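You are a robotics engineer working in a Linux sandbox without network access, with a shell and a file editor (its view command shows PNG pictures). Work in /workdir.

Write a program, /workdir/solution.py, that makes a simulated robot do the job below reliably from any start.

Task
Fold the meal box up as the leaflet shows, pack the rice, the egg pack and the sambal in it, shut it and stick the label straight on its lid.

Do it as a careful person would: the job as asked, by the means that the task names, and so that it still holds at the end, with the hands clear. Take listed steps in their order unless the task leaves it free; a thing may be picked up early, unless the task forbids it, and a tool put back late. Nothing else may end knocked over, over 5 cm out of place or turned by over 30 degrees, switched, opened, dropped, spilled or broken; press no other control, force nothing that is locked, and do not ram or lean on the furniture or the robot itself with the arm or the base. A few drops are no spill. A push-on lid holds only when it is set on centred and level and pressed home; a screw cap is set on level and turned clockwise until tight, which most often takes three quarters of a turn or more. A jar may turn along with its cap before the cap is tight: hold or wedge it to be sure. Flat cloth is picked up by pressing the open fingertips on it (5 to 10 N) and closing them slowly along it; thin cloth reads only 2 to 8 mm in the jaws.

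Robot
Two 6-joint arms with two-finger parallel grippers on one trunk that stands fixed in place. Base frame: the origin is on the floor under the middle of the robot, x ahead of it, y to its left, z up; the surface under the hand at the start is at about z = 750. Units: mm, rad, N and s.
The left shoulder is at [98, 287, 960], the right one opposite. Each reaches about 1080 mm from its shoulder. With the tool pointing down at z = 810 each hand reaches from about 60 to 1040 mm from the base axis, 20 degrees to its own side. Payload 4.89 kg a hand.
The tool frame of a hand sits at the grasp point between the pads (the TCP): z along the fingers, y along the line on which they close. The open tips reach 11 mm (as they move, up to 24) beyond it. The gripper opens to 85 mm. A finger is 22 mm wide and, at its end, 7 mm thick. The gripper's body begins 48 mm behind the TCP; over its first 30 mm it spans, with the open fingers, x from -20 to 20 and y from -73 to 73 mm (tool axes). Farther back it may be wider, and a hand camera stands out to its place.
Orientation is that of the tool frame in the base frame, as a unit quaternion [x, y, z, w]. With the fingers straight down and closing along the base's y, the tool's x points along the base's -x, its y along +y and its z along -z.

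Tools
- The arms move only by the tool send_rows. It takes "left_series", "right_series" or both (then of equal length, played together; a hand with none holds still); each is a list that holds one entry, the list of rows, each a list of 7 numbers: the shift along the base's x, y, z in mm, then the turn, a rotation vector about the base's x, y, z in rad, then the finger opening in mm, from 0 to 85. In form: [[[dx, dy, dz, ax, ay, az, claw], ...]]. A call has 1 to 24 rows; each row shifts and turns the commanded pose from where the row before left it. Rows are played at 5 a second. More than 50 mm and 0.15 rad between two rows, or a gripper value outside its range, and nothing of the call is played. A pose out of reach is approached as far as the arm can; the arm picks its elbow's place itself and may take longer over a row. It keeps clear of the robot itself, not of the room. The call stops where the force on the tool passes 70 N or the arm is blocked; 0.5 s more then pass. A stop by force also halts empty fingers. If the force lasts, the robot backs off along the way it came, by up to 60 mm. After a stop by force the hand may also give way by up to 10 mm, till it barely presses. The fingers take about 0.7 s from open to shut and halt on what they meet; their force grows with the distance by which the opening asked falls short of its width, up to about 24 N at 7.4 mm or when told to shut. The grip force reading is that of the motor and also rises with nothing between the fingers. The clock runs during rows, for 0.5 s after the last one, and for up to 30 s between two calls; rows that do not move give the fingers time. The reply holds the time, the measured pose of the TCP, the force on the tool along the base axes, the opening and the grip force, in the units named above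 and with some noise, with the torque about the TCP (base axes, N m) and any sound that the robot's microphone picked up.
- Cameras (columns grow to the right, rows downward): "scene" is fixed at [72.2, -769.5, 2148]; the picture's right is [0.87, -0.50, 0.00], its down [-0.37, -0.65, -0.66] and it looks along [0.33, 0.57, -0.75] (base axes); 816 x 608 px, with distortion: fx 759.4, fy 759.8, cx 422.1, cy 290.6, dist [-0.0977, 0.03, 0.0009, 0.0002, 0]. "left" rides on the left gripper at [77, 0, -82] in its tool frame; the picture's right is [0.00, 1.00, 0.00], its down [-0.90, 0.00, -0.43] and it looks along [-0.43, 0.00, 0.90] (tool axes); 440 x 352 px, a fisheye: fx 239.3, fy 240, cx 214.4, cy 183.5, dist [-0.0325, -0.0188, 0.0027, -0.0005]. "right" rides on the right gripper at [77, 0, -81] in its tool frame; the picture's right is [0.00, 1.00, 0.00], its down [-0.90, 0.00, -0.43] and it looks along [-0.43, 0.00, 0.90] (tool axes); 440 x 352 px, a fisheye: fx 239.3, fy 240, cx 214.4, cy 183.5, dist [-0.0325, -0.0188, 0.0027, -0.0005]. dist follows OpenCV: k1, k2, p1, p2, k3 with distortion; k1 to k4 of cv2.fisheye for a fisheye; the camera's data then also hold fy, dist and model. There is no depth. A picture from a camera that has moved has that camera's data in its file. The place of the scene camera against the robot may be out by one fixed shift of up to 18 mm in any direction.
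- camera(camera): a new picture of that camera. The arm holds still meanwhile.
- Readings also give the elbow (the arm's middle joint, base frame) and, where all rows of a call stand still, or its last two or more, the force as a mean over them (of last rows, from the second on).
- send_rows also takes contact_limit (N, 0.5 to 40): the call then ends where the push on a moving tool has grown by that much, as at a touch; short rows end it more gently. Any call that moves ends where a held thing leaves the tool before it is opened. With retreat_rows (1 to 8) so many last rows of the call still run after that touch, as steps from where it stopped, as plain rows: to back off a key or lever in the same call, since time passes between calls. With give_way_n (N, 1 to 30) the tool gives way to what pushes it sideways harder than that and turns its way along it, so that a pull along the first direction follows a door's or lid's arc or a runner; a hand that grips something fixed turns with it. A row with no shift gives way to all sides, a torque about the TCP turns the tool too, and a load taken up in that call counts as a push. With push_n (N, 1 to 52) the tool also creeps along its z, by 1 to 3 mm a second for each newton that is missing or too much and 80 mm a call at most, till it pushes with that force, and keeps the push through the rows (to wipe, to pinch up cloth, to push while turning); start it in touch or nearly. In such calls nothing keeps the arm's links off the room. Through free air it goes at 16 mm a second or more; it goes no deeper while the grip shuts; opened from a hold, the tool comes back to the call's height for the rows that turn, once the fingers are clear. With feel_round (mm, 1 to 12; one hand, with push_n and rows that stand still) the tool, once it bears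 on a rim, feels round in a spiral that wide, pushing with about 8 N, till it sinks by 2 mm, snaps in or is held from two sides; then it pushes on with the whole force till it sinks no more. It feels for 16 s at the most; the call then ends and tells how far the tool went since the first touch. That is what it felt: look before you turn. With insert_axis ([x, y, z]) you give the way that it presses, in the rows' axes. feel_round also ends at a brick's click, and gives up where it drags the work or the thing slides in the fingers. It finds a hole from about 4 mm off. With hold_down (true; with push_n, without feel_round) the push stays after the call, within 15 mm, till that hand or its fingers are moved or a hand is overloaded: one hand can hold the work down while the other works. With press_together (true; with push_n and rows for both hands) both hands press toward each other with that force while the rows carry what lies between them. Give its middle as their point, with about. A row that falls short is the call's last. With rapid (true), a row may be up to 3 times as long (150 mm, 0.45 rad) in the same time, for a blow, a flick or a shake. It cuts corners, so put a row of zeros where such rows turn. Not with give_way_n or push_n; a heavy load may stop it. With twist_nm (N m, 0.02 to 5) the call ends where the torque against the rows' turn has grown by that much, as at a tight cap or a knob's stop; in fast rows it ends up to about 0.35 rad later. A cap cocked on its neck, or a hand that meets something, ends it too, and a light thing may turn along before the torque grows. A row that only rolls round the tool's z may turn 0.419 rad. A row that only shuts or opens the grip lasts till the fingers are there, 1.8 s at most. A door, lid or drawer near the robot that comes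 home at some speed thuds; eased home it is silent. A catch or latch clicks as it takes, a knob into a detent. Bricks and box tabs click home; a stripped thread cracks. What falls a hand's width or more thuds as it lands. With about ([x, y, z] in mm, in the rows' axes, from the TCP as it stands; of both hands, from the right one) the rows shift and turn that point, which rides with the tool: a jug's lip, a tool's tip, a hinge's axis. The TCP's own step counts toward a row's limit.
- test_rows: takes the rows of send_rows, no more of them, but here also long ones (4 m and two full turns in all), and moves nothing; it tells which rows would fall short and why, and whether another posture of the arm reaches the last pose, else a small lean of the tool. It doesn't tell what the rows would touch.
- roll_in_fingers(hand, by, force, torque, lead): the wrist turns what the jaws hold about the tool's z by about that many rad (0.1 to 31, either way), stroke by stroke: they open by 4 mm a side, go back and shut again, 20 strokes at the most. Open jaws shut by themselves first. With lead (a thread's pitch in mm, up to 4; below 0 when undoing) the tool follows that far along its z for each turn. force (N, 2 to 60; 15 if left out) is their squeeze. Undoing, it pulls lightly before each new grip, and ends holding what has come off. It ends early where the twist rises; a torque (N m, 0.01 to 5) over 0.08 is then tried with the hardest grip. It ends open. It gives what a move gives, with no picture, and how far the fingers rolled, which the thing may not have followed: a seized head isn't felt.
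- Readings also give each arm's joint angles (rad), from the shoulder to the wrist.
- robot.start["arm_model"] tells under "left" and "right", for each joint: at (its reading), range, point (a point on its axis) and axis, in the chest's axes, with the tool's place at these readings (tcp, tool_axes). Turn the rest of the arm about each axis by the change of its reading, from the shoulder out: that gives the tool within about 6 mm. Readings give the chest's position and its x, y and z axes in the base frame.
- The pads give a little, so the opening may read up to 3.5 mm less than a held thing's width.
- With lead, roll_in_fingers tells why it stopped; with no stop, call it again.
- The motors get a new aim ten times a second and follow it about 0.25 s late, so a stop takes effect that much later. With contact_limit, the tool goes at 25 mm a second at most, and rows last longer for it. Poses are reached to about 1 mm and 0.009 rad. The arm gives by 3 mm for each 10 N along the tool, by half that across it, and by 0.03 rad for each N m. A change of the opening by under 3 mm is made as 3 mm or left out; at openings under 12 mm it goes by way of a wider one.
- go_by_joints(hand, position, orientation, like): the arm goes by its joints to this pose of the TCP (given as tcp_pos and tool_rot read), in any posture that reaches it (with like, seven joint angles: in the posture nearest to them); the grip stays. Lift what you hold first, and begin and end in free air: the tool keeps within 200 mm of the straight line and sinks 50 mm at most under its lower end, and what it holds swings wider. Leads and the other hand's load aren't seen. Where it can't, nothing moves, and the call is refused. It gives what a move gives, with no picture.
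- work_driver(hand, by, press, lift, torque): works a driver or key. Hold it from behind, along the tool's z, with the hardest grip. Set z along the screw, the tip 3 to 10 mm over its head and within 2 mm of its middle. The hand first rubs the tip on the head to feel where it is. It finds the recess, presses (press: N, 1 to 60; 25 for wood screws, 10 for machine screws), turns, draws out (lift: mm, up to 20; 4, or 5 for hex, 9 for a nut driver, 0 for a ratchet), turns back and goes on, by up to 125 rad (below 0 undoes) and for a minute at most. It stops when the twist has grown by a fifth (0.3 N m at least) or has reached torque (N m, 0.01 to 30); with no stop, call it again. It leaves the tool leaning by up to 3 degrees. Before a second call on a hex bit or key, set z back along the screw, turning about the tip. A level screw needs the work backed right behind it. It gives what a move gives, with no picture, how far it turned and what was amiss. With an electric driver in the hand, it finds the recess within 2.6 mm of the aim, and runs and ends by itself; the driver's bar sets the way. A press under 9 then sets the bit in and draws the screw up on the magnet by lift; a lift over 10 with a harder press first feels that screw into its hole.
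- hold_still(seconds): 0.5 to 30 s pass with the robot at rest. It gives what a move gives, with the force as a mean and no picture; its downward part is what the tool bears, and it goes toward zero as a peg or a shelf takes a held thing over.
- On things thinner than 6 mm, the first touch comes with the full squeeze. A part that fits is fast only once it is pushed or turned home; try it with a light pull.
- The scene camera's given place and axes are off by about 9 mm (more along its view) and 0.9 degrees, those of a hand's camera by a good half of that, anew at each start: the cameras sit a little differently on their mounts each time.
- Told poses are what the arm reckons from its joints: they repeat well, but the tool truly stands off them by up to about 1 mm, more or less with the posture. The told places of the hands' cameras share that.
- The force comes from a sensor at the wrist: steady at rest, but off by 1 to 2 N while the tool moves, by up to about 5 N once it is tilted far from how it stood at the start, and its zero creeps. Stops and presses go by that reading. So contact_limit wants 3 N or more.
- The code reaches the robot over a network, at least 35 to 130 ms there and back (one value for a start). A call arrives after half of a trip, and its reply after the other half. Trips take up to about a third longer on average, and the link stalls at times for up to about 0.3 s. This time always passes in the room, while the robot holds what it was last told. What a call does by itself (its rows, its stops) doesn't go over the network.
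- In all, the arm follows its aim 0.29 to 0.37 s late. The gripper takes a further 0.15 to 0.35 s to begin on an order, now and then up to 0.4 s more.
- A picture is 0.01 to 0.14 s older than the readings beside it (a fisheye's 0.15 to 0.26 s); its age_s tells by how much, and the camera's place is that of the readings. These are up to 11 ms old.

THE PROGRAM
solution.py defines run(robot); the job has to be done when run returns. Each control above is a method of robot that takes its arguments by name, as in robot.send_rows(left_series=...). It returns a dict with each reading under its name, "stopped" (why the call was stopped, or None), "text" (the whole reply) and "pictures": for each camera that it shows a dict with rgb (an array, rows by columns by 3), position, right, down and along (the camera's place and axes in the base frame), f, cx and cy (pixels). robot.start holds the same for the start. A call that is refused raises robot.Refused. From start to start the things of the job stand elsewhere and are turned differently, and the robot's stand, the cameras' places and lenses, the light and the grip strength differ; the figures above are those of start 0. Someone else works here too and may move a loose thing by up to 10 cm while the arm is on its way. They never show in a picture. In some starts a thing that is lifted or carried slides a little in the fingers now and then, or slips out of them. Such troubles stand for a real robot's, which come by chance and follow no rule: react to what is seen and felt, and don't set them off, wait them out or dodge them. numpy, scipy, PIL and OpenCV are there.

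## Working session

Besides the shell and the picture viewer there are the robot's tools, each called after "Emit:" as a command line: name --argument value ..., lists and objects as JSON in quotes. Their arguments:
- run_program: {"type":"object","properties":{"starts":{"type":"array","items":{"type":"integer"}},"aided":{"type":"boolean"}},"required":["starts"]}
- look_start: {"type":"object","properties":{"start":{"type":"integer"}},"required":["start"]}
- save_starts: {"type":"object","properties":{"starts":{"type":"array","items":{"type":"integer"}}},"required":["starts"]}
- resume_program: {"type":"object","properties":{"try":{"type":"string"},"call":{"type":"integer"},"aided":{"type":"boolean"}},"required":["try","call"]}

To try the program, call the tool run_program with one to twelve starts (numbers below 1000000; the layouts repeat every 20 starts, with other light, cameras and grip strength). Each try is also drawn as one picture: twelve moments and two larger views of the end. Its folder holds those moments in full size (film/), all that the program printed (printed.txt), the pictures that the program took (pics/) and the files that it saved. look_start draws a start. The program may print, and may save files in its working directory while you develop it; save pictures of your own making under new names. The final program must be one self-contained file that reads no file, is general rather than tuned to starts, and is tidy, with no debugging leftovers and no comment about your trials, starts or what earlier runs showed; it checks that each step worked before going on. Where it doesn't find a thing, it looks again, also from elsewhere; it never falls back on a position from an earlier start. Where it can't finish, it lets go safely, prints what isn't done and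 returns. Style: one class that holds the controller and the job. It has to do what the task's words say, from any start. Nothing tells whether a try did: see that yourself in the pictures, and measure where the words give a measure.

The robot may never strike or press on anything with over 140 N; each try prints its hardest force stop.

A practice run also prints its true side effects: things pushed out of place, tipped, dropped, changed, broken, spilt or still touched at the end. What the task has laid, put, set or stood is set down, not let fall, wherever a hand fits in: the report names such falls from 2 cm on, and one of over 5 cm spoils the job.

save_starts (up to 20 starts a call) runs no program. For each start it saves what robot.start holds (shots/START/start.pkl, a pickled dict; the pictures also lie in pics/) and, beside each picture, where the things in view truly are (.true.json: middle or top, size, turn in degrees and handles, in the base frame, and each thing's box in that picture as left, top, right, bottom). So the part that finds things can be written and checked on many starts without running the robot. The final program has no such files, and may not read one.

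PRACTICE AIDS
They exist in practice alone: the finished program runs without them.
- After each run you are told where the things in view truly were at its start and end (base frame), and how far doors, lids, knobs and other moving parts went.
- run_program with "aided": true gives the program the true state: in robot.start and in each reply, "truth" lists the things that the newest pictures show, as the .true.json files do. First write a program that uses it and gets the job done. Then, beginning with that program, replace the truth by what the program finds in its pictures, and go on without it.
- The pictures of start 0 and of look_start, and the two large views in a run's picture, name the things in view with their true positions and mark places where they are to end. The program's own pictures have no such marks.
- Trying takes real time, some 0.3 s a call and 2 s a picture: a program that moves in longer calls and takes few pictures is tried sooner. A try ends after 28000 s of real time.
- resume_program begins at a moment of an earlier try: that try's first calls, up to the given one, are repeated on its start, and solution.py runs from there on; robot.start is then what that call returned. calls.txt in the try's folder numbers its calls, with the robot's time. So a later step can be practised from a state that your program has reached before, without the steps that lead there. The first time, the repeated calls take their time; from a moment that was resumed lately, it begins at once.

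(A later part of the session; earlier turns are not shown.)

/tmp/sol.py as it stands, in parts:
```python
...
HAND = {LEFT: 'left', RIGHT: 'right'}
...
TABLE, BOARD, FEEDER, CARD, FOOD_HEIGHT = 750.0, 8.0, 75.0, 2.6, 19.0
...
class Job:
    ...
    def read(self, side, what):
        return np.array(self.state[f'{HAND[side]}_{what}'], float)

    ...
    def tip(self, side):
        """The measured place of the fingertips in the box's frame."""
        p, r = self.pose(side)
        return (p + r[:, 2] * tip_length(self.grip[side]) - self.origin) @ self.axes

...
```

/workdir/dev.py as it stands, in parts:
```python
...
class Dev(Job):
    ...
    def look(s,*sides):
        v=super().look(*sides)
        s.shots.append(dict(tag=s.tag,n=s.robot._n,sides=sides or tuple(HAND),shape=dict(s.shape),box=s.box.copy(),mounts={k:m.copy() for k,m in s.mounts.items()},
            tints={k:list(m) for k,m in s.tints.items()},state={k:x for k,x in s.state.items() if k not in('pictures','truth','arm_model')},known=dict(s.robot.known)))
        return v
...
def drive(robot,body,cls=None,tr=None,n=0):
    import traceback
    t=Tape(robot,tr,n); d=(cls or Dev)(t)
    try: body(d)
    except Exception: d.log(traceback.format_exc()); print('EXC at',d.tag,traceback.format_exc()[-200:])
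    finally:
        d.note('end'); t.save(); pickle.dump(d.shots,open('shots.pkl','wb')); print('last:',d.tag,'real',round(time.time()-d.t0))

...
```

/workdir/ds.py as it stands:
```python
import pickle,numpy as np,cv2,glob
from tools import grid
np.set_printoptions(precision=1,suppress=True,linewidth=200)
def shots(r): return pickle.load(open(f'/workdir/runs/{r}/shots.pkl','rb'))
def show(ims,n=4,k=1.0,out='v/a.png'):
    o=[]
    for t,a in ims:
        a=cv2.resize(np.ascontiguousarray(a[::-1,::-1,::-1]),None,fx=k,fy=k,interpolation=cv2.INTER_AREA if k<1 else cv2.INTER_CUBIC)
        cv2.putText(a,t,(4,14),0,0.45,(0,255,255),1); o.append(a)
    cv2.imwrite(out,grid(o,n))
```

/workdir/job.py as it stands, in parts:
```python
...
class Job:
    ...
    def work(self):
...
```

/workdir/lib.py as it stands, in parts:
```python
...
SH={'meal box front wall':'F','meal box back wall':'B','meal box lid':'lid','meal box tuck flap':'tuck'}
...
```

View /workdir/runs/077_start608/film.png

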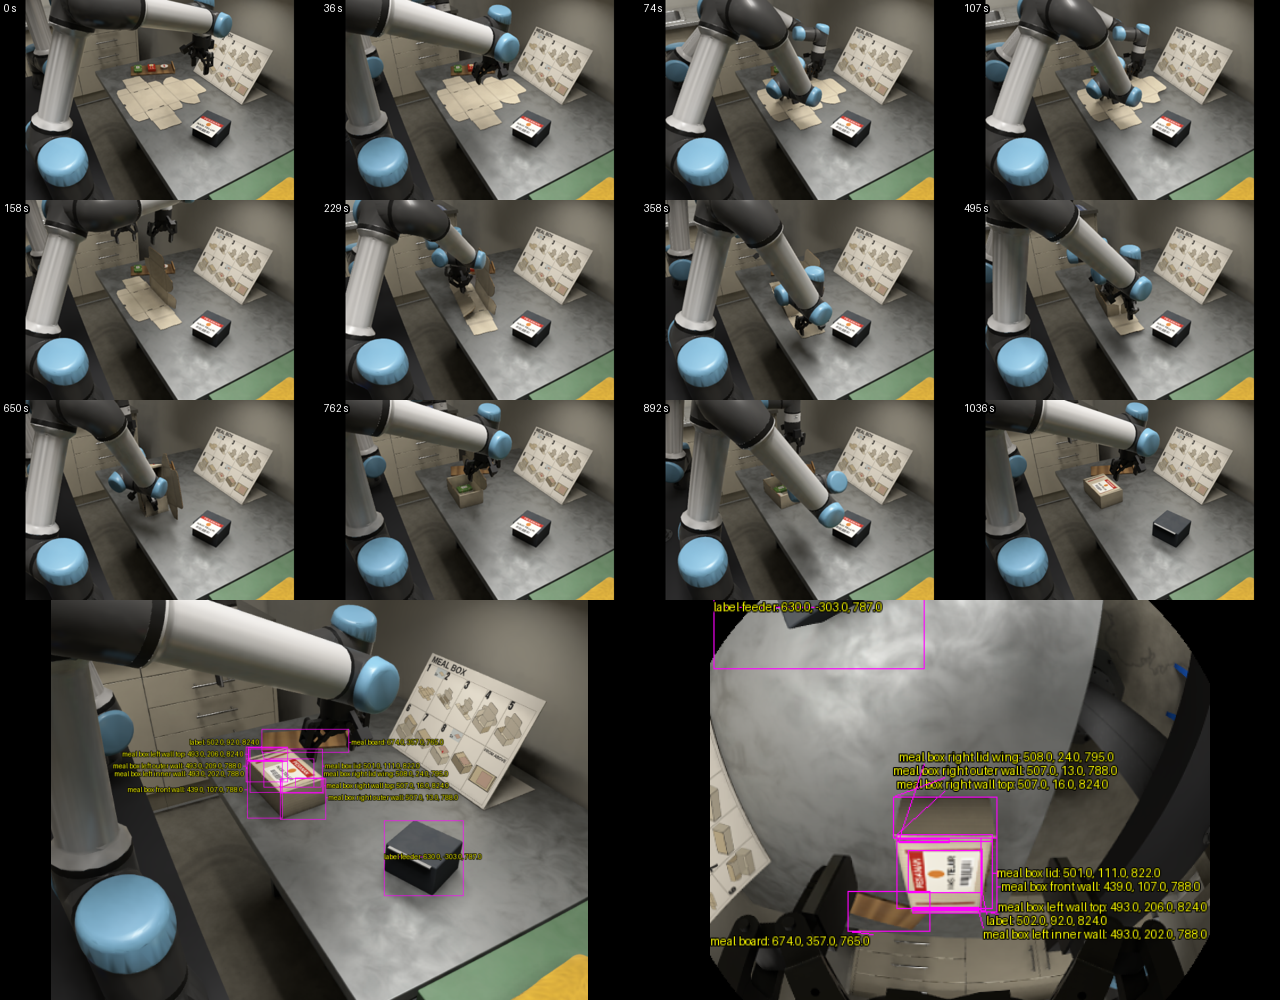

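```bash
cd /workdir; ls runs/077_start608 runs/077_start608/film; ls runs/077_start608/pics | wc -l; head -5 runs/077_start608/calls.txt | cut -c1-300; cat dev.py; cat tq.py; cat q1.py
```

```text
runs/077_start608:
calls.txt
film
film.png
pics
printed.txt
solution.py

runs/077_start608/film:
00_0s.png
01_36s.png
02_74s.png
03_107s.png
04_158s.png
05_229s.png
06_358s.png
07_495s.png
08_650s.png
09_762s.png
10_892s.png
11_1036s.png
386
1 0.1 s camera
2 0.3 s camera
3 2.5 s send_rows
4 2.7 s camera
5 2.9 s camera
import numpy as np, time, re, pickle, builtins
import job
from job import *
from lib import SH
np.set_printoptions(precision=1,suppress=True,linewidth=200)
NM={'back':'B','front':'F','lid':'lid','tuck':'tuck'}
for s_,k in(('left','L'),('right','R')):
    for a,b in(('front ear','fe'),('back ear','be'),('outer','out'),('top','top'),('inner','in'),('wing','wing')): NM[f'{s_} {a}']=k+b
class Tape:
    """records calls; on a resume, serves the first n calls from an earlier try's tape"""
    def __init__(s,robot,tr=None,n=0):
        s.r=robot; s.Refused=robot.Refused; s.n=n; s._n=0; s.truth={}; s.known={}
        s.tape=pickle.load(open(f'/workdir/runs/{tr}/tape.pkl','rb'))[:n+1] if tr else [('start',{},robot.start)]
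        s.start=s.tape[0][2]; s.eat(s.start)
    def eat(s,r):
        s.truth={t['name']:t for t in r.get('truth',[])}; s.known.update(s.truth)
    @property
    def live(s): return s._n>=s.n
    def __getattr__(s,name):
        def call(**kw):
            s._n+=1
            if s._n<=s.n:
                nm,k,r=s.tape[s._n]
                if nm!=name: raise SystemError(f'tape mismatch at {s._n}: {nm} vs {name}')
            else:
                try: r=getattr(s.r,name)(**kw)
                except s.Refused as e: r=dict(refused=str(e))
                s.tape.append((name,kw,r))
            if 'refused' in r: raise s.Refused(r['refused'])
            s.eat(r); return r
        return call
    def save(s): pickle.dump(s.tape,open('tape.pkl','wb'))
class Dev(Job):
    def __init__(s,robot):
        super().__init__(robot); s.t0=time.time(); s.last={}; s.tag='start'; s.shots=[]; s.seen={}; s.pend=''
        plain=getattr(job,'_rec',job.recognise); job._rec=plain
        def rec(views,name,*a,**k):
            p=plain(views,name,*a,**k); t=s.robot.known.get(name.replace('hanging ',''))
            if p is None: s.pend+=f' <{name[:4]} None>'
            elif t:
                q=s.label_pose(p) if 'label' in name else p; y=t['yaw']+90*('label' in name)
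                s.pend+=f" <{name[:4]} err{q[:2]-t['centre'][:2]} {0 if name=='sambal' else (q[3]-y+90)%180-90:.1f}>"
            return p
        job.recognise=rec
    def log(s,t):
        if getattr(s.robot,'live',1):
            with open('log.txt','a') as f: f.write(re.sub(r' +',' ',t).replace('[ ','[').replace(' ]',']')+'\n')
    def look(s,*sides):
        v=super().look(*sides)
        s.shots.append(dict(tag=s.tag,n=s.robot._n,sides=sides or tuple(HAND),shape=dict(s.shape),box=s.box.copy(),mounts={k:m.copy() for k,m in s.mounts.items()},
            tints={k:list(m) for k,m in s.tints.items()},state={k:x for k,x in s.state.items() if k not in('pictures','truth','arm_model')},known=dict(s.robot.known)))
        return v
    def err(s):
        b=s.robot.known.get('meal box')
        if not b: return None
        return np.r_[(s.axes.T@(np.array(b['centre'])-s.origin))[:2],(b['yaw']+90-s.box[3]+180)%360-180]
    def locate(s,*a):
        t=time.process_time(); r=super().locate(*a); e=s.err()
        s.pend+=('None' if r is None else f'/{r:.0f}')+('' if e is None or np.abs(e*[1,1,2]).max()<2 else f'e{e}')+(f'({time.process_time()-t:.0f}s)' if time.process_time()-t>2 else '')
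        return r
    def gauge(s,panel):
        a=super().gauge(panel); t={SH[n]:t['now'] for n,t in s.robot.known.items() if n in SH}.get(NM[panel],np.nan)
        s.pend+=f' G{NM[panel]}={a:.0f}/{t:.0f}'; return a
    def send(s,rows,**o):
        st=super().send(rows,**o)
        x=[l.split(';')[0] for l in s.state['text'].split('\n') if not l.startswith(('left','right','chest','clock','stopped: None','stops so')) and l.strip() and 'as much as was asked' not in l and 'left the tool' not in l]
        if x: s.log(f'     >> #{s.robot._n} '+str(x))
        return st
    def note(s,tag):
        if re.match(r'L-?\d',tag): s.pend+=' '+tag; return
        if tag[0]=='G': return
        s.tag=tag[:30]; o=f'{tag} #{s.robot._n} t={s.state["clock"]:.0f}{s.pend}'; s.pend=''; T=s.robot.truth
        for h in HAND:
            cur=np.r_[s.tip(h),s.read(h,'force')]
            if np.abs(cur-s.last.get(h,cur+9)).max()<2.5 or tag.startswith('done'): continue
            s.last[h]=cur; o+=f' |{HAND[h][0]} {s.tip(h)} F{np.round(s.axes.T@s.read(h,"force")).astype(int)} w{s.read(h,"gripper_width"):.0f}'
        now={SH[n]:t['now'] for n,t in T.items() if n in SH}
        a=' '.join(f'{k}={v:.0f}' for k,v in now.items() if abs(v-s.last.get(k,0))>1.4)
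        s.last.update({k:v for k,v in now.items() if abs(v-s.last.get(k,0))>1.4})
        b=T.get('meal box')
        if b:
            cur=np.r_[s.err(),b['tilt']]
            if np.abs((cur-s.last.get('box',0))*[1,1,2,1]).max()>1.5: s.last['box']=cur; a+=f" box{cur}"
        for n in ('rice','egg pack','sambal','label'):
            t=T.get(n)
            if t:
                c=np.array(t['centre']); inb=np.linalg.norm((c-s.origin)[:2])<110
                cur=np.r_[s.axes.T@(c-s.origin) if inb else c,t['yaw']-s.box[3]*inb,t['tilt']]
                if np.abs(cur-s.last.setdefault(n,cur)).max()>(0.9 if n=='label' or not inb else 4): s.last[n]=cur; a+=f" {n[:4]}{cur}"
        if tag.startswith(('slid','done find')): a+=f' at{s.box}'
        s.log(o+' | '+a)

def drive(robot,body,cls=None,tr=None,n=0):
    import traceback
    t=Tape(robot,tr,n); d=(cls or Dev)(t)
    try: body(d)
    except Exception: d.log(traceback.format_exc()); print('EXC at',d.tag,traceback.format_exc()[-200:])
    finally:
        d.note('end'); t.save(); pickle.dump(d.shots,open('shots.pkl','wb')); print('last:',d.tag,'real',round(time.time()-d.t0))

def hybrid(old,names,base=Dev):
    import importlib; O=importlib.import_module(old).Job
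    class H(base): pass
    for n in names:
        def f(s,*a,n=n,**k): return (getattr(base,n) if s.robot.live else getattr(O,n))(s,*a,**k)
        setattr(H,n,f)
    return H
import pickle,numpy as np,sys
np.set_printoptions(precision=1,suppress=True,linewidth=200)
def tape(r): return pickle.load(open(f'/workdir/runs/{r}/tape.pkl','rb'))
def dump(r,a,b,hand='right',t=None):
    t=t or tape(r)
    for i in range(a,b+1):
        nm,k,x=t[i]
        if nm=='camera': continue
        o={q:v for q,v in k.items() if 'series' not in q}; rows=k.get(hand+'_series',[[]])[0]
        print(i,nm,o,len(rows),np.sum(rows,0)[:3] if rows else '', 't',x['clock'],np.array(x[hand+'_tcp_pos']),'F',np.array(x[hand+'_force']),'w',x[hand+'_gripper_width'],[l[:110] for l in x['text'].split('\n') if not l.startswith(('left','right','chest','clock','stopped: None','stops so')) and l.strip()])
import sys
from ds import *
from tq import *
r=sys.argv[1]; t=tape(r); ns=[int(x) for x in sys.argv[3:]]
ims=[]
for n in ns:
    k=n
    while t[k][0]!='camera': k+=1
    nm,kw,x=t[k]; ims.append((f'{k} {kw["camera"]}',x['pictures'][kw['camera']]['rgb']))
show(ims,int(sys.argv[2]))
```

```bash
cd /workdir; ls runs/077_start608/pics | grep png | tr '\n' ' ' | cut -c1-3500; echo; sed -n 225,420p runs/077_start608/calls.txt | awk '{printf "%s:%s:%s  ", $1,$2,substr($4,1,4)}'; cat ds.py | head -40
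```

```text
000_left.png 000_right.png 000_scene.png 001_left.png 002_right.png 004_left.png 005_right.png 009_left.png 012_left.png 014_left.png 017_left.png 021_right.png 023_right.png 026_right.png 028_right.png 032_left.png 035_left.png 037_left.png 040_left.png 042_right.png 045_left.png 046_right.png 048_left.png 049_right.png 053_left.png 054_right.png 099_left.png 100_right.png 102_left.png 103_right.png 107_left.png 108_right.png 120_left.png 121_right.png 124_left.png 125_right.png 133_left.png 134_right.png 136_left.png 137_right.png 140_left.png 141_right.png 164_left.png 165_right.png 167_left.png 168_right.png 172_left.png 173_right.png 183_left.png 184_right.png 187_left.png 188_right.png 195_left.png 196_right.png 199_left.png 200_right.png 203_left.png 204_right.png 206_left.png 207_right.png 214_left.png 215_right.png 226_left.png 227_right.png 229_left.png 230_right.png 237_left.png 238_right.png 240_left.png 241_right.png 245_left.png 246_right.png 248_left.png 249_right.png 256_left.png 257_right.png 267_left.png 268_right.png 270_left.png 271_right.png 274_left.png 275_right.png 286_left.png 287_right.png 289_left.png 290_right.png 294_left.png 295_right.png 313_left.png 333_left.png 334_right.png 337_left.png 338_right.png 341_left.png 342_right.png 358_right.png 367_left.png 368_right.png 371_left.png 372_right.png 375_left.png 376_right.png 383_left.png 384_right.png 387_left.png 388_right.png 391_left.png 392_right.png 399_left.png 400_right.png 403_left.png 404_right.png 407_left.png 408_right.png 446_left.png 447_right.png 449_left.png 450_right.png 452_left.png 453_right.png 456_left.png 457_right.png 482_left.png 483_right.png 485_left.png 488_left.png 490_left.png 494_left.png 495_right.png 501_left.png 502_right.png 505_left.png 506_right.png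 508_left.png 510_left.png 512_left.png 515_left.png 517_left.png 521_left.png 522_right.png 528_left.png 529_right.png 532_left.png 533_right.png 535_left.png 538_left.png 540_left.png 544_left.png 545_right.png 551_left.png 552_right.png 554_left.png 555_right.png 557_left.png 558_right.png 563_left.png 564_right.png 572_left.png 573_right.png 575_left.png 576_right.png 580_left.png 581_right.png 590_left.png 591_right.png 593_left.png 594_right.png 597_left.png 598_right.png 600_left.png 601_right.png 605_left.png 606_right.png 614_left.png 615_right.png 617_left.png 618_right.png 621_left.png 622_right.png 625_left.png 626_right.png 636_left.png 637_right.png 639_right.png 641_right.png 643_right.png 645_right.png 654_left.png 655_right.png 678_left.png 679_right.png 681_left.png 682_right.png 

225:358.6:send  226:359.9:send  227:361.1:send  228:365.0:send  229:365.1:came  230:365.3:came  231:367.0:send  232:367.1:came  233:367.3:came  234:368.8:send  235:371.2:send  236:371.3:came  237:371.5:came  238:374.4:send  239:376.6:send  240:381.0:send  241:383.4:send  242:385.2:send  243:386.2:send  244:387.4:send  245:388.6:send  246:390.1:send  247:390.3:came  248:390.5:came  249:394.1:send  250:394.2:came  251:394.4:came  252:395.9:send  253:398.3:send  254:398.4:came  255:398.6:came  256:400.3:send  257:402.3:send  258:404.1:send  259:405.7:send  260:407.3:send  261:408.9:send  262:410.5:send  263:412.1:send  264:413.5:send  265:414.9:send  266:416.3:send  267:417.7:send  268:419.1:send  269:420.5:send  270:424.3:send  271:425.5:send  272:425.6:came  273:427.3:send  274:431.1:send  275:436.2:send  276:437.4:send  277:439.2:send  278:443.1:send  279:446.1:send  280:447.5:send  281:448.9:send  282:450.4:send  283:451.9:send  284:453.3:send  285:454.7:send  286:456.1:send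  287:457.8:hold  288:459.6:send  289:460.8:send  290:463.8:send  291:464.0:came  292:464.1:came  293:467.7:send  294:467.9:came  295:468.0:came  296:469.5:send  297:471.9:send  298:472.0:came  299:472.2:came  300:473.9:send  301:476.4:send  302:478.2:send  303:479.8:send  304:481.4:send  305:483.0:send  306:484.6:send  307:486.0:send  308:487.4:send  309:488.8:send  310:490.2:send  311:491.6:send  312:495.4:send  313:496.6:send  314:496.8:came  315:498.4:send  316:502.9:send  317:507.4:send  318:509.4:send  319:512.0:send  320:514.0:send  321:517.8:send  322:520.8:send  323:520.9:came  324:521.1:came  325:524.6:send  326:524.8:came  327:524.9:came  328:526.4:send  329:528.8:send  330:528.9:came  331:529.1:came  332:535.6:send  333:537.6:send  334:540.4:send  335:542.4:send  336:546.2:send  337:549.2:send  338:549.3:came  339:549.5:came  340:553.0:send  341:553.1:came  342:553.3:came  343:554.8:send  344:557.1:send  345:557.3:came  346:557.5:came  347:564.3:send  348:567.5:send  349:570.1:send  350:572.1:send  351:575.9:send  352:578.9:send  353:579.1:came  354:579.2:came  355:582.5:send  356:582.7:came  357:582.8:came  358:584.3:send  359:586.7:send  360:586.8:came  361:587.0:came  362:593.9:send  363:595.1:send  364:597.0:send  365:600.1:send  366:602.8:send  367:604.6:send  368:606.2:send  369:607.8:send  370:609.4:send  371:611.2:send  372:612.8:send  373:614.4:send  374:615.8:send  375:617.4:send  376:619.0:send  377:620.6:hold  378:622.1:send  379:623.3:send  380:626.1:send  381:628.1:send  382:629.9:send  383:631.5:send  384:633.1:send  385:634.7:hold  386:638.1:send  387:640.1:send  388:641.7:send  389:643.4:send  390:645.0:send  391:646.6:hold  392:649.5:send  393:651.1:send  394:654.6:send  395:657.9:send  396:661.8:send  397:661.9:came  398:662.1:came  399:665.1:send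  400:665.2:came  401:665.4:came  402:669.8:send  403:669.9:came  404:670.1:came  405:673.0:send  406:675.4:send  407:675.5:came  408:675.7:came  409:682.6:send  410:683.8:send  411:685.6:send  412:688.8:send  413:691.5:send  414:694.3:send  415:696.3:send  416:697.9:send  417:699.5:send  418:701.1:send  419:702.5:send  420:704.1:hold  import pickle,numpy as np,cv2,glob
from tools import grid
np.set_printoptions(precision=1,suppress=True,linewidth=200)
def shots(r): return pickle.load(open(f'/workdir/runs/{r}/shots.pkl','rb'))
def show(ims,n=4,k=1.0,out='v/a.png'):
    o=[]
    for t,a in ims:
        a=cv2.resize(np.ascontiguousarray(a[::-1,::-1,::-1]),None,fx=k,fy=k,interpolation=cv2.INTER_AREA if k<1 else cv2.INTER_CUBIC)
        cv2.putText(a,t,(4,14),0,0.45,(0,255,255),1); o.append(a)
    cv2.imwrite(out,grid(o,n))
```

```bash
cd /workdir; cat > q11.py <<'P'
import sys
from ds import *
from PIL import Image
r=sys.argv[1]
ims=[]
for n in sys.argv[3:]:
    f=glob.glob(f'runs/{r}/pics/{int(n):03d}_*.png')[0]
    ims.append((f.split('/')[-1],np.array(Image.open(f).convert('RGB'))))
show(ims,int(sys.argv[2]))
P
python q11.py 077_start608 4 290 294 295 313 333 334 341 342 358 367 368 384
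```

```text
(no output)
```

View /workdir/v/a.png

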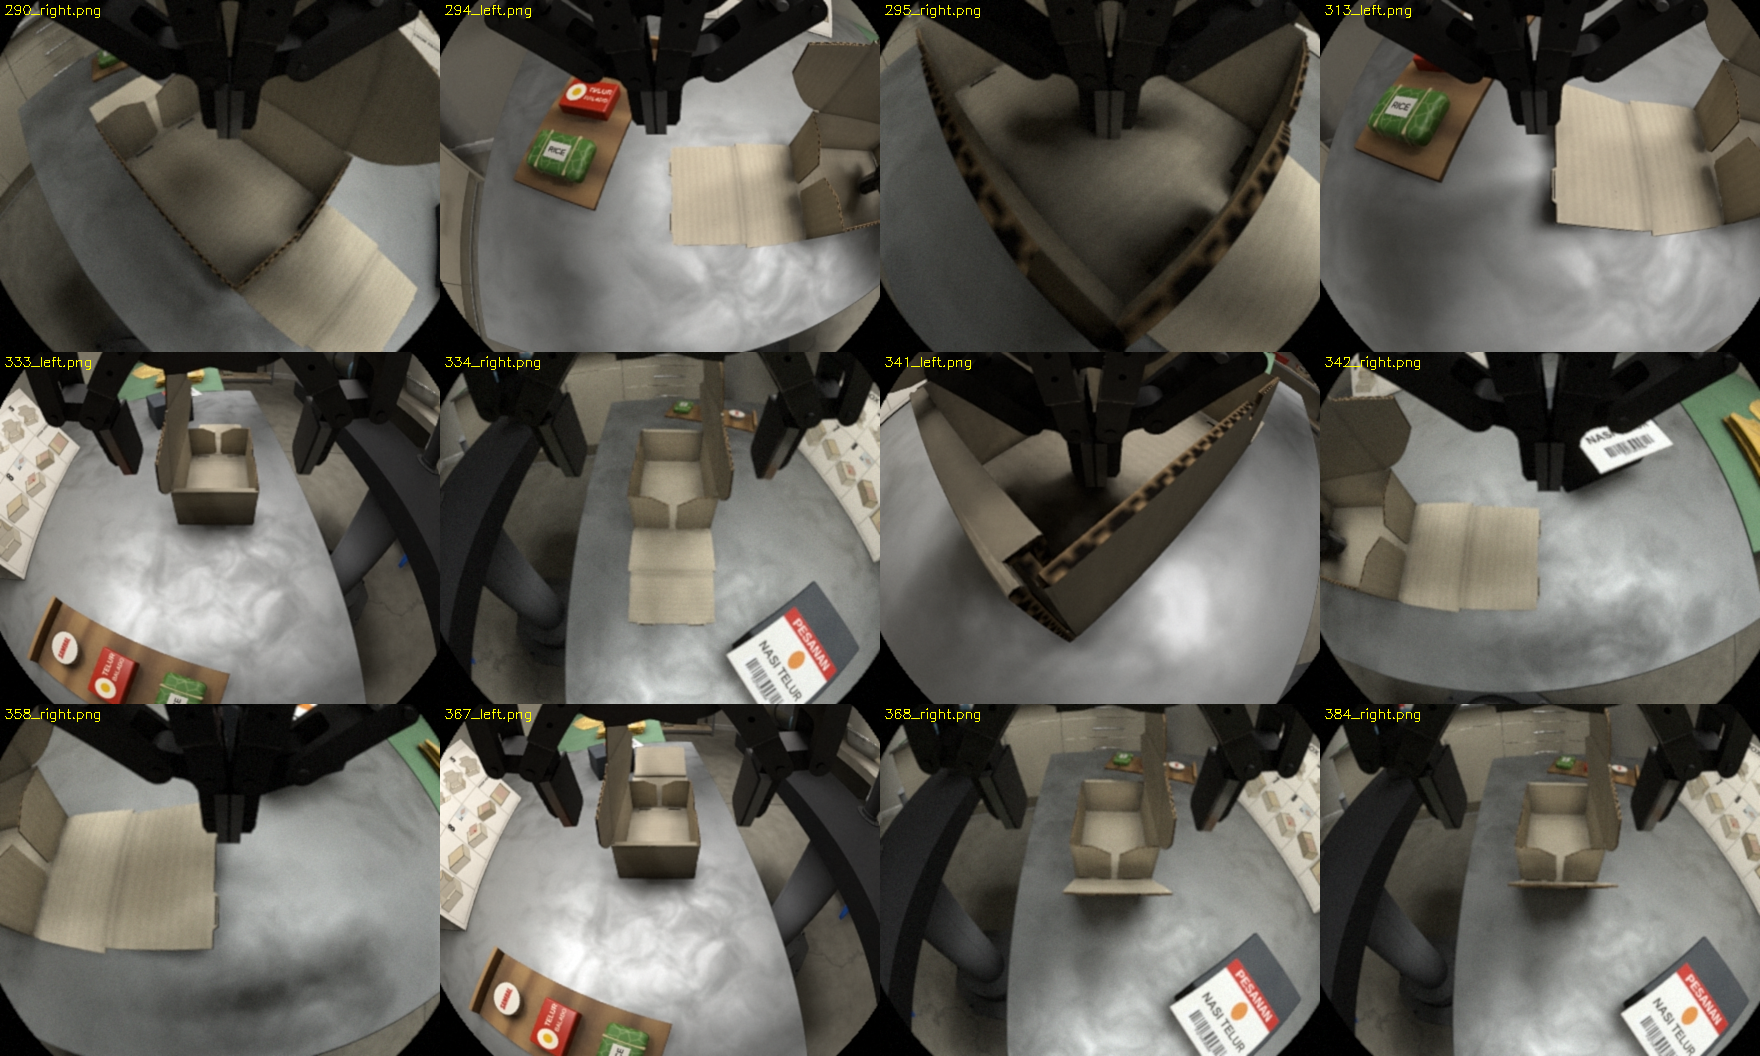

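```bash
cd /workdir; cp solution.py final_077.py; grep -n "def roll_side" -A 75 job.py | grep -n note; cat > solution.py <<'P'
import sys; sys.path.insert(0,'/workdir')
from dev import *
class D(Dev):
    def steps(s):
        for x in super().steps():
            if x[0].startswith('pack'): return
            yield x
def run(robot): drive(robot,lambda d:d.work(),D)
P
```

```text
36:1037-                self.note('side lift')
46:1047-            self.note('rolled over')
56:1057-        self.note('raised')
74:1075-        self.note('down')
```

Emit:
run_program --starts '[608,619,607]' --aided true

```text
start 608: the program ran to its end; ended at 513 s after 311 calls; force stops 0; side effects: none; picture: runs/078_start608/film.png
truly, at the start (base frame, mm): meal box middle [515.0, 74.0, 751.0], turned -90.0 degrees; rice middle [590.0, 389.0, 768.0], turned -111.0 degrees; meal box inside top [519.0, 74.0, 753.0], turned -90.0 degrees; egg pack middle [669.0, 359.0, 768.0], turned -111.0 degrees; sambal middle [744.0, 330.0, 767.0], turned -111.0 degrees; label middle [596.0, -317.0, 825.0], turned -68.0 degrees; label feeder middle [630.0, -303.0, 787.0], turned -68.0 degrees; meal box right back ear middle [610.0, -48.0, 751.0], turned to 0.0 degrees (shut 90.0, open 0.0); meal box right lid wing middle [706.0, -41.0, 751.0], turned to 0.0 degrees (shut 90.0, open 0.0); meal box right inner wall middle [514.0, -140.0, 751.0], turned to 0.0 degrees (shut 90.0, open 0.0); meal box right wall top middle [514.0, -101.0, 751.0], turned to 0.0 degrees (shut 90.0, open 0.0); meal box right outer wall middle [514.0, -61.0, 751.0], turned to -0.0 degrees (shut 90.0, open 0.0); meal box lid middle [707.0, 73.0, 751.0], turned to -0.0 degrees (shut 90.0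, open 0.0); meal box back wall middle [612.0, 74.0, 751.0], turned to -0.0 degrees (shut 90.0, open 0.0); meal box tuck flap middle [799.0, 73.0, 751.0], turned to -0.0 degrees (shut 90.0, open 0.0); meal box right front ear middle [418.0, -47.0, 751.0], turned to -0.0 degrees (shut 90.0, open 0.0)
truly, at the end (base frame, mm): meal box middle [520.0, 20.0, 751.0], turned -95.0 degrees; rice middle [590.0, 389.0, 768.0], turned -111.0 degrees; meal box inside top [524.0, 20.0, 753.0], turned -95.0 degrees; egg pack middle [669.0, 359.0, 768.0], turned -111.0 degrees; sambal middle [744.0, 330.0, 767.0], turned -111.0 degrees; label middle [596.0, -317.0, 825.0], turned -68.0 degrees; meal box left lid wing middle [586.0, 129.0, 883.0], turned to 0.9 degrees (shut 90.0, open 0.0); meal box right lid wing middle [566.0, -99.0, 883.0], turned to 0.3 degrees (shut 90.0, open 0.0); meal box left wall top middle [528.0, 115.0, 824.0], turned to 93.0 degrees (shut 90.0, open 0.0); meal box right wall top middle [512.0, -75.0, 824.0], turned to 93.3 degrees (shut 90.0, open 0.0); meal box left outer wall middle [529.0, 118.0, 788.0], turned to 89.6 degrees (shut 90.0, open 0.0); meal box tuck flap middle [568.0, 16.0, 975.0], turned to 0.1 degrees (shut 90.0, open 0.0); meal box right outer wall middle [511.0, -78.0, 788.0], turned to 89.6 degrees (shut 90.0, open 0.0); meal box left inner wall middle [528.0, 111.0, 788.0], turned to 86.4 degrees (shut 90.0, open 0.0); meal box right inner wall middle [512.0, -71.0, 788.0], turned to 86.1 degrees (shut 90.0, open 0.0); label feeder middle [630.0, -303.0, 787.0], turned -68.0 degrees
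truly, parts that move: meal box right back ear turns from 90 (shut) to 0 (open) degrees: 0 at the start, -42.2 to 150.6 on the way, 89.5 at the end; meal box right lid wing turns from 90 (shut) to 0 (open) degrees: 0 at the start, 0 to 0.5 on the way, 0.3 at the end; meal box right inner wall turns from 90 (shut) to 0 (open) degrees: 0 at the start, 0 to 135.5 on the way, 86.1 at the end; meal box right wall top turns from 90 (shut) to 0 (open) degrees: 0 at the start, -0.6 to 94.3 on the way, 93.3 at the end; meal box right outer wall turns from 90 (shut) to 0 (open) degrees: -0 at the start, -0.2 to 90.4 on the way, 89.6 at the end; meal box lid turns from 90 (shut) to 0 (open) degrees: -0 at the start, -0 to 17.1 on the way, 5.8 at the end; meal box back wall turns from 90 (shut) to 0 (open) degrees: -0 at the start, -0 to 152.3 on the way, 89.3 at the end; meal box tuck flap turns from 90 (shut) to 0 (open) degrees: -0 at the start, -2.4 to 0.2 on the way, 0.1 at the end
The box is packed, shut and labelled.
last: end real 809

start 619: the program ran to its end; ended at 509 s after 323 calls; force stops 0; side effects: none; picture: runs/078_start619/film.png
truly, at the start (base frame, mm): meal box middle [464.0, -44.0, 751.0], turned -54.0 degrees; rice middle [730.0, 308.0, 768.0], turned 96.0 degrees; meal box inside top [467.0, -41.0, 753.0], turned -54.0 degrees; egg pack middle [645.0, 299.0, 768.0], turned 96.0 degrees; sambal middle [566.0, 290.0, 767.0], turned 96.0 degrees; label middle [548.0, -435.0, 825.0], turned -88.0 degrees; meal board middle [640.0, 298.0, 765.0], turned 96.0 degrees; label feeder middle [585.0, -434.0, 787.0], turned -88.0 degrees; meal box right inner wall middle [589.0, -218.0, 751.0], turned to 0.0 degrees (shut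 90.0, open 0.0); meal box right wall top middle [566.0, -186.0, 751.0], turned to 0.0 degrees (shut 90.0, open 0.0); meal box left lid wing middle [554.0, 161.0, 751.0], turned to 0.0 degrees (shut 90.0, open 0.0); meal box right outer wall middle [543.0, -153.0, 751.0], turned to -0.0 degrees (shut 90.0, open 0.0); meal box right back ear middle [613.0, -87.0, 751.0], turned to 0.0 degrees (shut 90.0, open 0.0); meal box left back ear middle [471.0, 111.0, 751.0], turned to 0.0 degrees (shut 90.0, open 0.0); meal box tuck flap middle [695.0, 122.0, 751.0], turned to -0.0 degrees (shut 90.0, open 0.0); meal box right front ear middle [457.0, -199.0, 751.0], turned to -0.0 degrees (shut 90.0, open 0.0)
truly, at the end (base frame, mm): meal box middle [530.0, -10.0, 751.0], turned -90.0 degrees; rice middle [730.0, 308.0, 768.0], turned 96.0 degrees; meal box inside top [534.0, -10.0, 753.0], turned -90.0 degrees; egg pack middle [645.0, 299.0, 768.0], turned 96.0 degrees; sambal middle [566.0, 290.0, 767.0], turned 96.0 degrees; label middle [548.0, -435.0, 825.0], turned -88.0 degrees; meal box right lid wing middle [589.0, -124.0, 883.0], turned to -0.0 degrees (shut 90.0, open 0.0); meal box left lid wing middle [587.0, 105.0, 883.0], turned to 0.8 degrees (shut 90.0, open 0.0); meal box right wall top middle [531.0, -105.0, 824.0], turned to 92.1 degrees (shut 90.0, open 0.0); meal box left wall top middle [530.0, 86.0, 825.0], turned to 90.2 degrees (shut 90.0, open 0.0); meal box right outer wall middle [531.0, -108.0, 788.0], turned to 89.6 degrees (shut 90.0, open 0.0); meal box left outer wall middle [530.0, 89.0, 788.0], turned to 89.6 degrees (shut 90.0, open 0.0); meal box tuck flap middle [583.0, -9.0, 975.0], turned to -1.3 degrees (shut 90.0, open 0.0);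 meal box right inner wall middle [531.0, -101.0, 788.0], turned to 87.3 degrees (shut 90.0, open 0.0); meal box left inner wall middle [530.0, 82.0, 789.0], turned to 89.2 degrees (shut 90.0, open 0.0); meal board middle [640.0, 298.0, 765.0], turned 96.0 degrees
truly, parts that move: meal box right inner wall turns from 90 (shut) to 0 (open) degrees: 0 at the start, 0 to 136.6 on the way, 87.3 at the end; meal box right wall top turns from 90 (shut) to 0 (open) degrees: 0 at the start, -0.3 to 92.9 on the way, 92.1 at the end; meal box left lid wing turns from 90 (shut) to 0 (open) degrees: 0 at the start, 0 to 10.6 on the way, 0.8 at the end; meal box right outer wall turns from 90 (shut) to 0 (open) degrees: -0 at the start, -0.3 to 90.3 on the way, 89.6 at the end; meal box right back ear turns from 90 (shut) to 0 (open) degrees: 0 at the start, -43.5 to 151.4 on the way, 89.5 at the end; meal box left back ear turns from 90 (shut) to 0 (open) degrees: 0 at the start, -43.5 to 149.6 on the way, 89.5 at the end; meal box tuck flap turns from 90 (shut) to 0 (open) degrees: -0 at the start, -5.4 to 0.7 on the way, -1.3 at the end; meal box right front ear turns from 90 (shut) to 0 (open) degrees: -0 at the start, -10.2 to 152.5 on the way, 89.5 at the end
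The box is packed, shut and labelled.
last: end real 829

start 607: the program ran to its end; ended at 517 s after 326 calls; force stops 0; side effects: none; picture: runs/078_start607/film.png
truly, at the start (base frame, mm): meal box middle [376.0, -76.0, 751.0], turned -86.0 degrees; rice middle [647.0, 336.0, 768.0], turned 163.0 degrees; meal box inside top [380.0, -76.0, 753.0], turned -86.0 degrees; egg pack middle [622.0, 255.0, 768.0], turned 163.0 degrees; sambal middle [598.0, 179.0, 767.0], turned 163.0 degrees; label middle [530.0, -462.0, 825.0], turned -79.0 degrees; meal board middle [620.0, 250.0, 765.0], turned 163.0 degrees; meal box right lid wing middle [576.0, -177.0, 751.0], turned to 0.0 degrees (shut 90.0, open 0.0); meal box tuck flap middle [660.0, -57.0, 751.0], turned to -0.0 degrees (shut 90.0, open 0.0); meal box leaflet middle [882.0, -105.0, 883.0], turned -88.0 degrees; meal box right back ear middle [480.0, -191.0, 751.0], turned to 0.0 degrees (shut 90.0, open 0.0); meal box lid middle [568.0, -63.0, 751.0], turned to -0.0 degrees (shut 90.0, open 0.0); meal box left lid wing middle [561.0, 51.0, 751.0], turned to 0.0 degrees (shut 90.0, open 0.0); label feeder middle [567.0, -455.0, 787.0], turned -79.0 degrees; meal box back wall middle [473.0, -70.0, 751.0], turned to -0.0 degrees (shut 90.0, open 0.0); meal box left back ear middle [464.0, 52.0, 751.0], turned to 0.0 degrees (shut 90.0, open 0.0)
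truly, at the end (base frame, mm): meal box middle [510.0, -54.0, 751.0], turned -100.0 degrees; rice middle [647.0, 336.0, 768.0], turned 163.0 degrees; meal box inside top [513.0, -54.0, 753.0], turned -100.0 degrees; egg pack middle [622.0, 255.0, 768.0], turned 163.0 degrees; sambal middle [598.0, 179.0, 767.0], turned 163.0 degrees; label middle [530.0, -462.0, 825.0], turned -79.0 degrees; meal box left lid wing middle [586.0, 49.0, 883.0], turned to 0.2 degrees (shut 90.0, open 0.0); meal box right lid wing middle [545.0, -176.0, 883.0], turned to 0.8 degrees (shut 90.0, open 0.0); meal box right wall top middle [493.0, -147.0, 824.0], turned to 93.3 degrees (shut 90.0, open 0.0); meal box left wall top middle [527.0, 40.0, 824.0], turned to 91.1 degrees (shut 90.0, open 0.0); meal box right outer wall middle [492.0, -151.0, 788.0], turned to 89.6 degrees (shut 90.0, open 0.0); meal box left outer wall middle [527.0, 43.0, 788.0], turned to 89.6 degrees (shut 90.0, open 0.0); meal box tuck flap middle [560.0, -63.0, 975.0], turned to -1.3 degrees (shut 90.0, open 0.0); meal board middle [620.0, 250.0, 765.0], turned 163.0 degrees; meal box left inner wall middle [526.0, 36.0, 788.0], turned to 88.3 degrees (shut 90.0, open 0.0); meal box right inner wall middle [493.0, -144.0, 788.0], turned to 86.1 degrees (shut 90.0, open 0.0)
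truly, parts that move: meal box right lid wing turns from 90 (shut) to 0 (open) degrees: 0 at the start, 0 to 10 on the way, 0.8 at the end; meal box tuck flap turns from 90 (shut) to 0 (open) degrees: -0 at the start, -2.9 to 0.9 on the way, -1.3 at the end; meal box right back ear turns from 90 (shut) to 0 (open) degrees: 0 at the start, -43.7 to 150.7 on the way, 89.5 at the end; meal box lid turns from 90 (shut) to 0 (open) degrees: -0 at the start, -0 to 20 on the way, 5 at the end; meal box left lid wing turns from 90 (shut) to 0 (open) degrees: 0 at the start, 0 to 0.2 on the way, 0.2 at the end; meal box back wall turns from 90 (shut) to 0 (open) degrees: -0 at the start, -0 to 152.6 on the way, 89.3 at the end; meal box left back ear turns from 90 (shut) to 0 (open) degrees: 0 at the start, -43.7 to 148.7 on the way, 89.5 at the end; meal box right inner wall turns from 90 (shut) to 0 (open) degrees: 0 at the start, 0 to 133.8 on the way, 86.1 at the end
The box is packed, shut and labelled.
last: end real 831
```

```bash
cd /workdir; grep -h -A4 "side lift" runs/078_*/log.txt | cut -c1-260; cat > solution.py <<'P'
import sys; sys.path.insert(0,'/workdir')
from dev import *
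def body(d):
    b=d.robot.known.get('meal box')
    if not b:
        d.look(); b=d.robot.known.get('meal box')
    d.box=np.array([*b['centre'][:2],TABLE,b['yaw']+90]); d.grip={s:0 for s in HAND}
    print(d.box, {SH[n]:t['now'] for n,t in d.robot.known.items() if n in SH and SH[n][0]=='R'})
    for s in HAND: print(d.tip(s), d.read(s,'force'))
    print(d.state['text'][-400:])
    d.look(); print({SH[n]:t['now'] for n,t in d.robot.known.items() if n in SH and SH[n][0]=='R'})
def run(robot): drive(robot,body)
P
```

```text
side lift #258 t=404 |l [0.4 213.9 63.9] F[-1 6 8] w0 | Lin=53 Ltop=9 box[-0.3 -2.1 -0.5 0.]
rolled over #262 t=411 GLin=22/22 |l [0.3 152.9 19.9] F[-1 1 0] w50 | Lin=135 Lout=6
raised #263 t=416 |l [0.2 75.8 46.1] F[2 -1 2] w47 | Lin=125 Ltop=7 Lout=88 Lfe=89 Lbe=89
down #266 t=422 |l [1.2 93.2 19.5] F[1 1 20] w10 |r [-34.1 -178.6 156.] F[1 0 0] w0 | Lin=121 Lout=90 Ltop=59
 >> #270 ['heard: click, click']
--
side lift #309 t=485 |r [-0.5 -215.3 62.] F[-1 -4 3] w0 | Rin=48 Rtop=15
rolled over #313 t=492 GRin=22/20 |r [0.2 -153.9 19.3] F[1 -3 2] w50 | Rin=134 Rtop=11 Rout=6
raised #314 t=496 |r [0.5 -76.7 45.8] F[2 -1 1] w47 | Rin=122 Rtop=9 Rout=89 Rfe=89 Rbe=89
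down #317 t=503 |l [-36.1 178.6 154.8] F[0 -1 0] w0 |r [1.5 -95.3 14.3] F[1 1 4] w9 | Rout=90 Rin=120 Rtop=60
 >> #318 ['heard: click, click']
--
side lift #252 t=407 |l [-1. 215. 64.] F[0 5 6] w0 | Lin=52 Ltop=11
rolled over #256 t=414 GLin=20/22 |l [0.8 153.5 19.7] F[1 2 2] w50 | Lin=136 Ltop=9 Lout=7
raised #257 t=419 |l [0.8 76. 46.1] F[0 1 2] w48 | Lin=124 Ltop=7 Lout=89 Lfe=89 Lbe=89
down #260 t=426 |l [1.1 95.4 12.5] F[0 1 4] w9 |r [-33.2 -177.3 154.4] F[0 0 1] w0 | Lout=90 Lin=120 Ltop=60
 >> #261 ['heard: click, click']
--
side lift #293 t=478 |r [-0. -215.9 63.7] F[-1 -6 7] w0 | Rin=52 Rtop=10
rolled over #297 t=485 GRin=20/22 |r [0.5 -153.2 20.1] F[-1 -2 1] w50 | Rin=136 Rout=6
raised #298 t=490 |r [0.8 -76. 46.9] F[1 -3 3] w48 | Rin=122 Rtop=7 Rout=90 Rfe=90 Rbe=90
down #301 t=496 |l [-32.9 177.7 155.5] F[0 0 1] w0 |r [0.6 -95. 14.] F[0 0 8] w9 | Rin=120 Rtop=60 box[-0.2 0.3 0.4 0.]
 >> #302 ['heard: click, click']
--
side lift #252 t=394 |l [-0.2 215.5 64.1] F[0 6 7] w0 | Lin=52 Ltop=10
rolled over #256 t=400 GLin=20/22 |l [0.3 153.2 20.1] F[-1 5 4] w50 |r [-3.1 -27.9 3.7] F[-3 -5 27] w0 | Lin=138 Ltop=8 Lout=7
raised #257 t=405 |l [0.3 75.8 46.1] F[0 1 1] w48 | Lin=124 Ltop=7 Lout=90 Lfe=90 Lbe=90
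down #260 t=411 |l [0.7 94.6 21.8] F[-2 0 23] w9 |r [-34.2 -177.1 154.8] F[1 1 -1] w0 | Lin=120 Ltop=60
 >> #263 ['heard: click, click']
--
side lift #305 t=476 |r [-0. -215.2 63.7] F[1 -5 7] w0 | Rin=54 Rtop=9
rolled over #309 t=482 GRin=20/22 |r [0.1 -153.6 19.4] F[0 -1 3] w50 | Rin=137 Rout=6
raised #310 t=487 |r [0.6 -75.8 45.4] F[1 -1 1] w48 | Rin=124 Rtop=7 Rout=90 Rfe=90 Rbe=90
down #313 t=493 |l [-34.6 177.2 154.5] F[-1 1 0] w0 |r [1.2 -93.8 18.4] F[-1 2 18] w9 | Rin=120 Rtop=60
 >> #315 ['heard: click, click']
```

Emit:
resume_program --try "077_start608" --call 315 --aided true

```text
start 608: the program ran to its end; ended at 499 s after 2 calls; force stops 0; side effects: meal is still touched; picture: runs/079_start608/film.png
truly, at the start (base frame, mm): meal box middle [515.0, 74.0, 751.0], turned -90.0 degrees; rice middle [590.0, 389.0, 768.0], turned -111.0 degrees; meal box inside top [519.0, 74.0, 753.0], turned -90.0 degrees; egg pack middle [669.0, 359.0, 768.0], turned -111.0 degrees; sambal middle [744.0, 330.0, 767.0], turned -111.0 degrees; label middle [596.0, -317.0, 825.0], turned -68.0 degrees; label feeder middle [630.0, -303.0, 787.0], turned -68.0 degrees; meal box right back ear middle [610.0, -48.0, 751.0], turned to 0.0 degrees (shut 90.0, open 0.0); meal box right lid wing middle [706.0, -41.0, 751.0], turned to 0.0 degrees (shut 90.0, open 0.0); meal box right inner wall middle [514.0, -140.0, 751.0], turned to 0.0 degrees (shut 90.0, open 0.0); meal box right wall top middle [514.0, -101.0, 751.0], turned to 0.0 degrees (shut 90.0, open 0.0); meal box right outer wall middle [514.0, -61.0, 751.0], turned to -0.0 degrees (shut 90.0, open 0.0); meal box lid middle [707.0, 73.0, 751.0], turned to -0.0 degrees (shut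 90.0, open 0.0); meal box back wall middle [612.0, 74.0, 751.0], turned to -0.0 degrees (shut 90.0, open 0.0); meal box tuck flap middle [799.0, 73.0, 751.0], turned to -0.0 degrees (shut 90.0, open 0.0); meal box right front ear middle [418.0, -47.0, 751.0], turned to -0.0 degrees (shut 90.0, open 0.0)
truly, at the end (base frame, mm): meal box middle [516.0, 21.0, 751.0], turned -96.0 degrees; meal box inside top [520.0, 20.0, 753.0], turned -96.0 degrees; label middle [596.0, -317.0, 825.0], turned -68.0 degrees; meal box right inner wall middle [495.0, -192.0, 759.0], turned to 12.7 degrees (shut 90.0, open 0.0); meal box left inner wall middle [526.0, 112.0, 788.0], turned to 85.9 degrees (shut 90.0, open 0.0); meal box front wall middle [455.0, 27.0, 788.0], turned to 88.1 degrees (shut 90.0, open 0.0); meal box left outer wall middle [526.0, 119.0, 788.0], turned to 89.6 degrees (shut 90.0, open 0.0); meal box left front ear middle [492.0, 119.0, 788.0], turned to 89.5 degrees (shut 90.0, open 0.0); meal box back wall middle [578.0, 14.0, 788.0], turned to 88.1 degrees (shut 90.0, open 0.0); meal box left back ear middle [560.0, 112.0, 788.0], turned to 89.5 degrees (shut 90.0, open 0.0); meal box left wall top middle [526.0, 115.0, 824.0], turned to 93.5 degrees (shut 90.0, open 0.0); meal box right wall top middle [498.0, -153.0, 752.0], turned to -1.2 degrees (shut 90.0, open 0.0); meal box lid middle [574.0, 15.0, 883.0], turned to 6.8 degrees (shut 90.0, open 0.0); meal box right front ear middle [472.0, -72.0, 788.0], turned to 86.4 degrees (shut 90.0, open 0.0); meal box right back ear middle [541.0, -79.0, 788.0], turned to 85.6 degrees (shut 90.0, open 0.0); meal box right outer wall middle [503.0, -114.0, 752.0], turned to 0.1 degrees (shut 90.0, open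 0.0)
truly, parts that move: meal box right back ear turns from 90 (shut) to 0 (open) degrees: 0 at the start, -42.8 to 150.4 on the way, 85.6 at the end; meal box right lid wing turns from 90 (shut) to 0 (open) degrees: 0 at the start, 0 to 0 on the way, -0 at the end; meal box right inner wall turns from 90 (shut) to 0 (open) degrees: 0 at the start, 0 to 12.7 on the way, 12.7 at the end; meal box right wall top turns from 90 (shut) to 0 (open) degrees: 0 at the start, -1.2 to 0 on the way, -1.2 at the end; meal box right outer wall turns from 90 (shut) to 0 (open) degrees: -0 at the start, -0.3 to 0.1 on the way, 0.1 at the end; meal box lid turns from 90 (shut) to 0 (open) degrees: -0 at the start, -0 to 22 on the way, 6.8 at the end; meal box back wall turns from 90 (shut) to 0 (open) degrees: -0 at the start, -0 to 152.5 on the way, 88.1 at the end; meal box tuck flap turns from 90 (shut) to 0 (open) degrees: -0 at the start, -2.6 to 0.2 on the way, 0.2 at the end
[516.  21. 750.  -6.] {'Rin': 12.7, 'Rtop': -1.2}
[-3.5 27.4  4.4] [-4.1  4.3 27.6]
[   1.4 -259.6    5.5] [-0.4 -0.7  0.8]

right_force: [-0.4, -0.7, 0.8]
right_wrist_torque: [0.05, -0.08, -0.04]
right_gripper_width: 0.0
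right_gripper_force: 24.4
right_joint angles: [-0.122, 0.347, 0.0, 2.368, 2.71, 1.187, -0.028]
right_elbow: [205.0, -431.0, 1360.0]
right joints allow a turn about the tool's z of: [2.967, -2.967]
chest position: [-0.2, 0.1, 959.9]
chest axes: [[1.0, 0.0, 0.0005], [0.0, 1.0, 0.0], [-0.0005, 0.0, 1.0]]
{'Rin': 12.7, 'Rtop': -1.2}
last: end real 2
```

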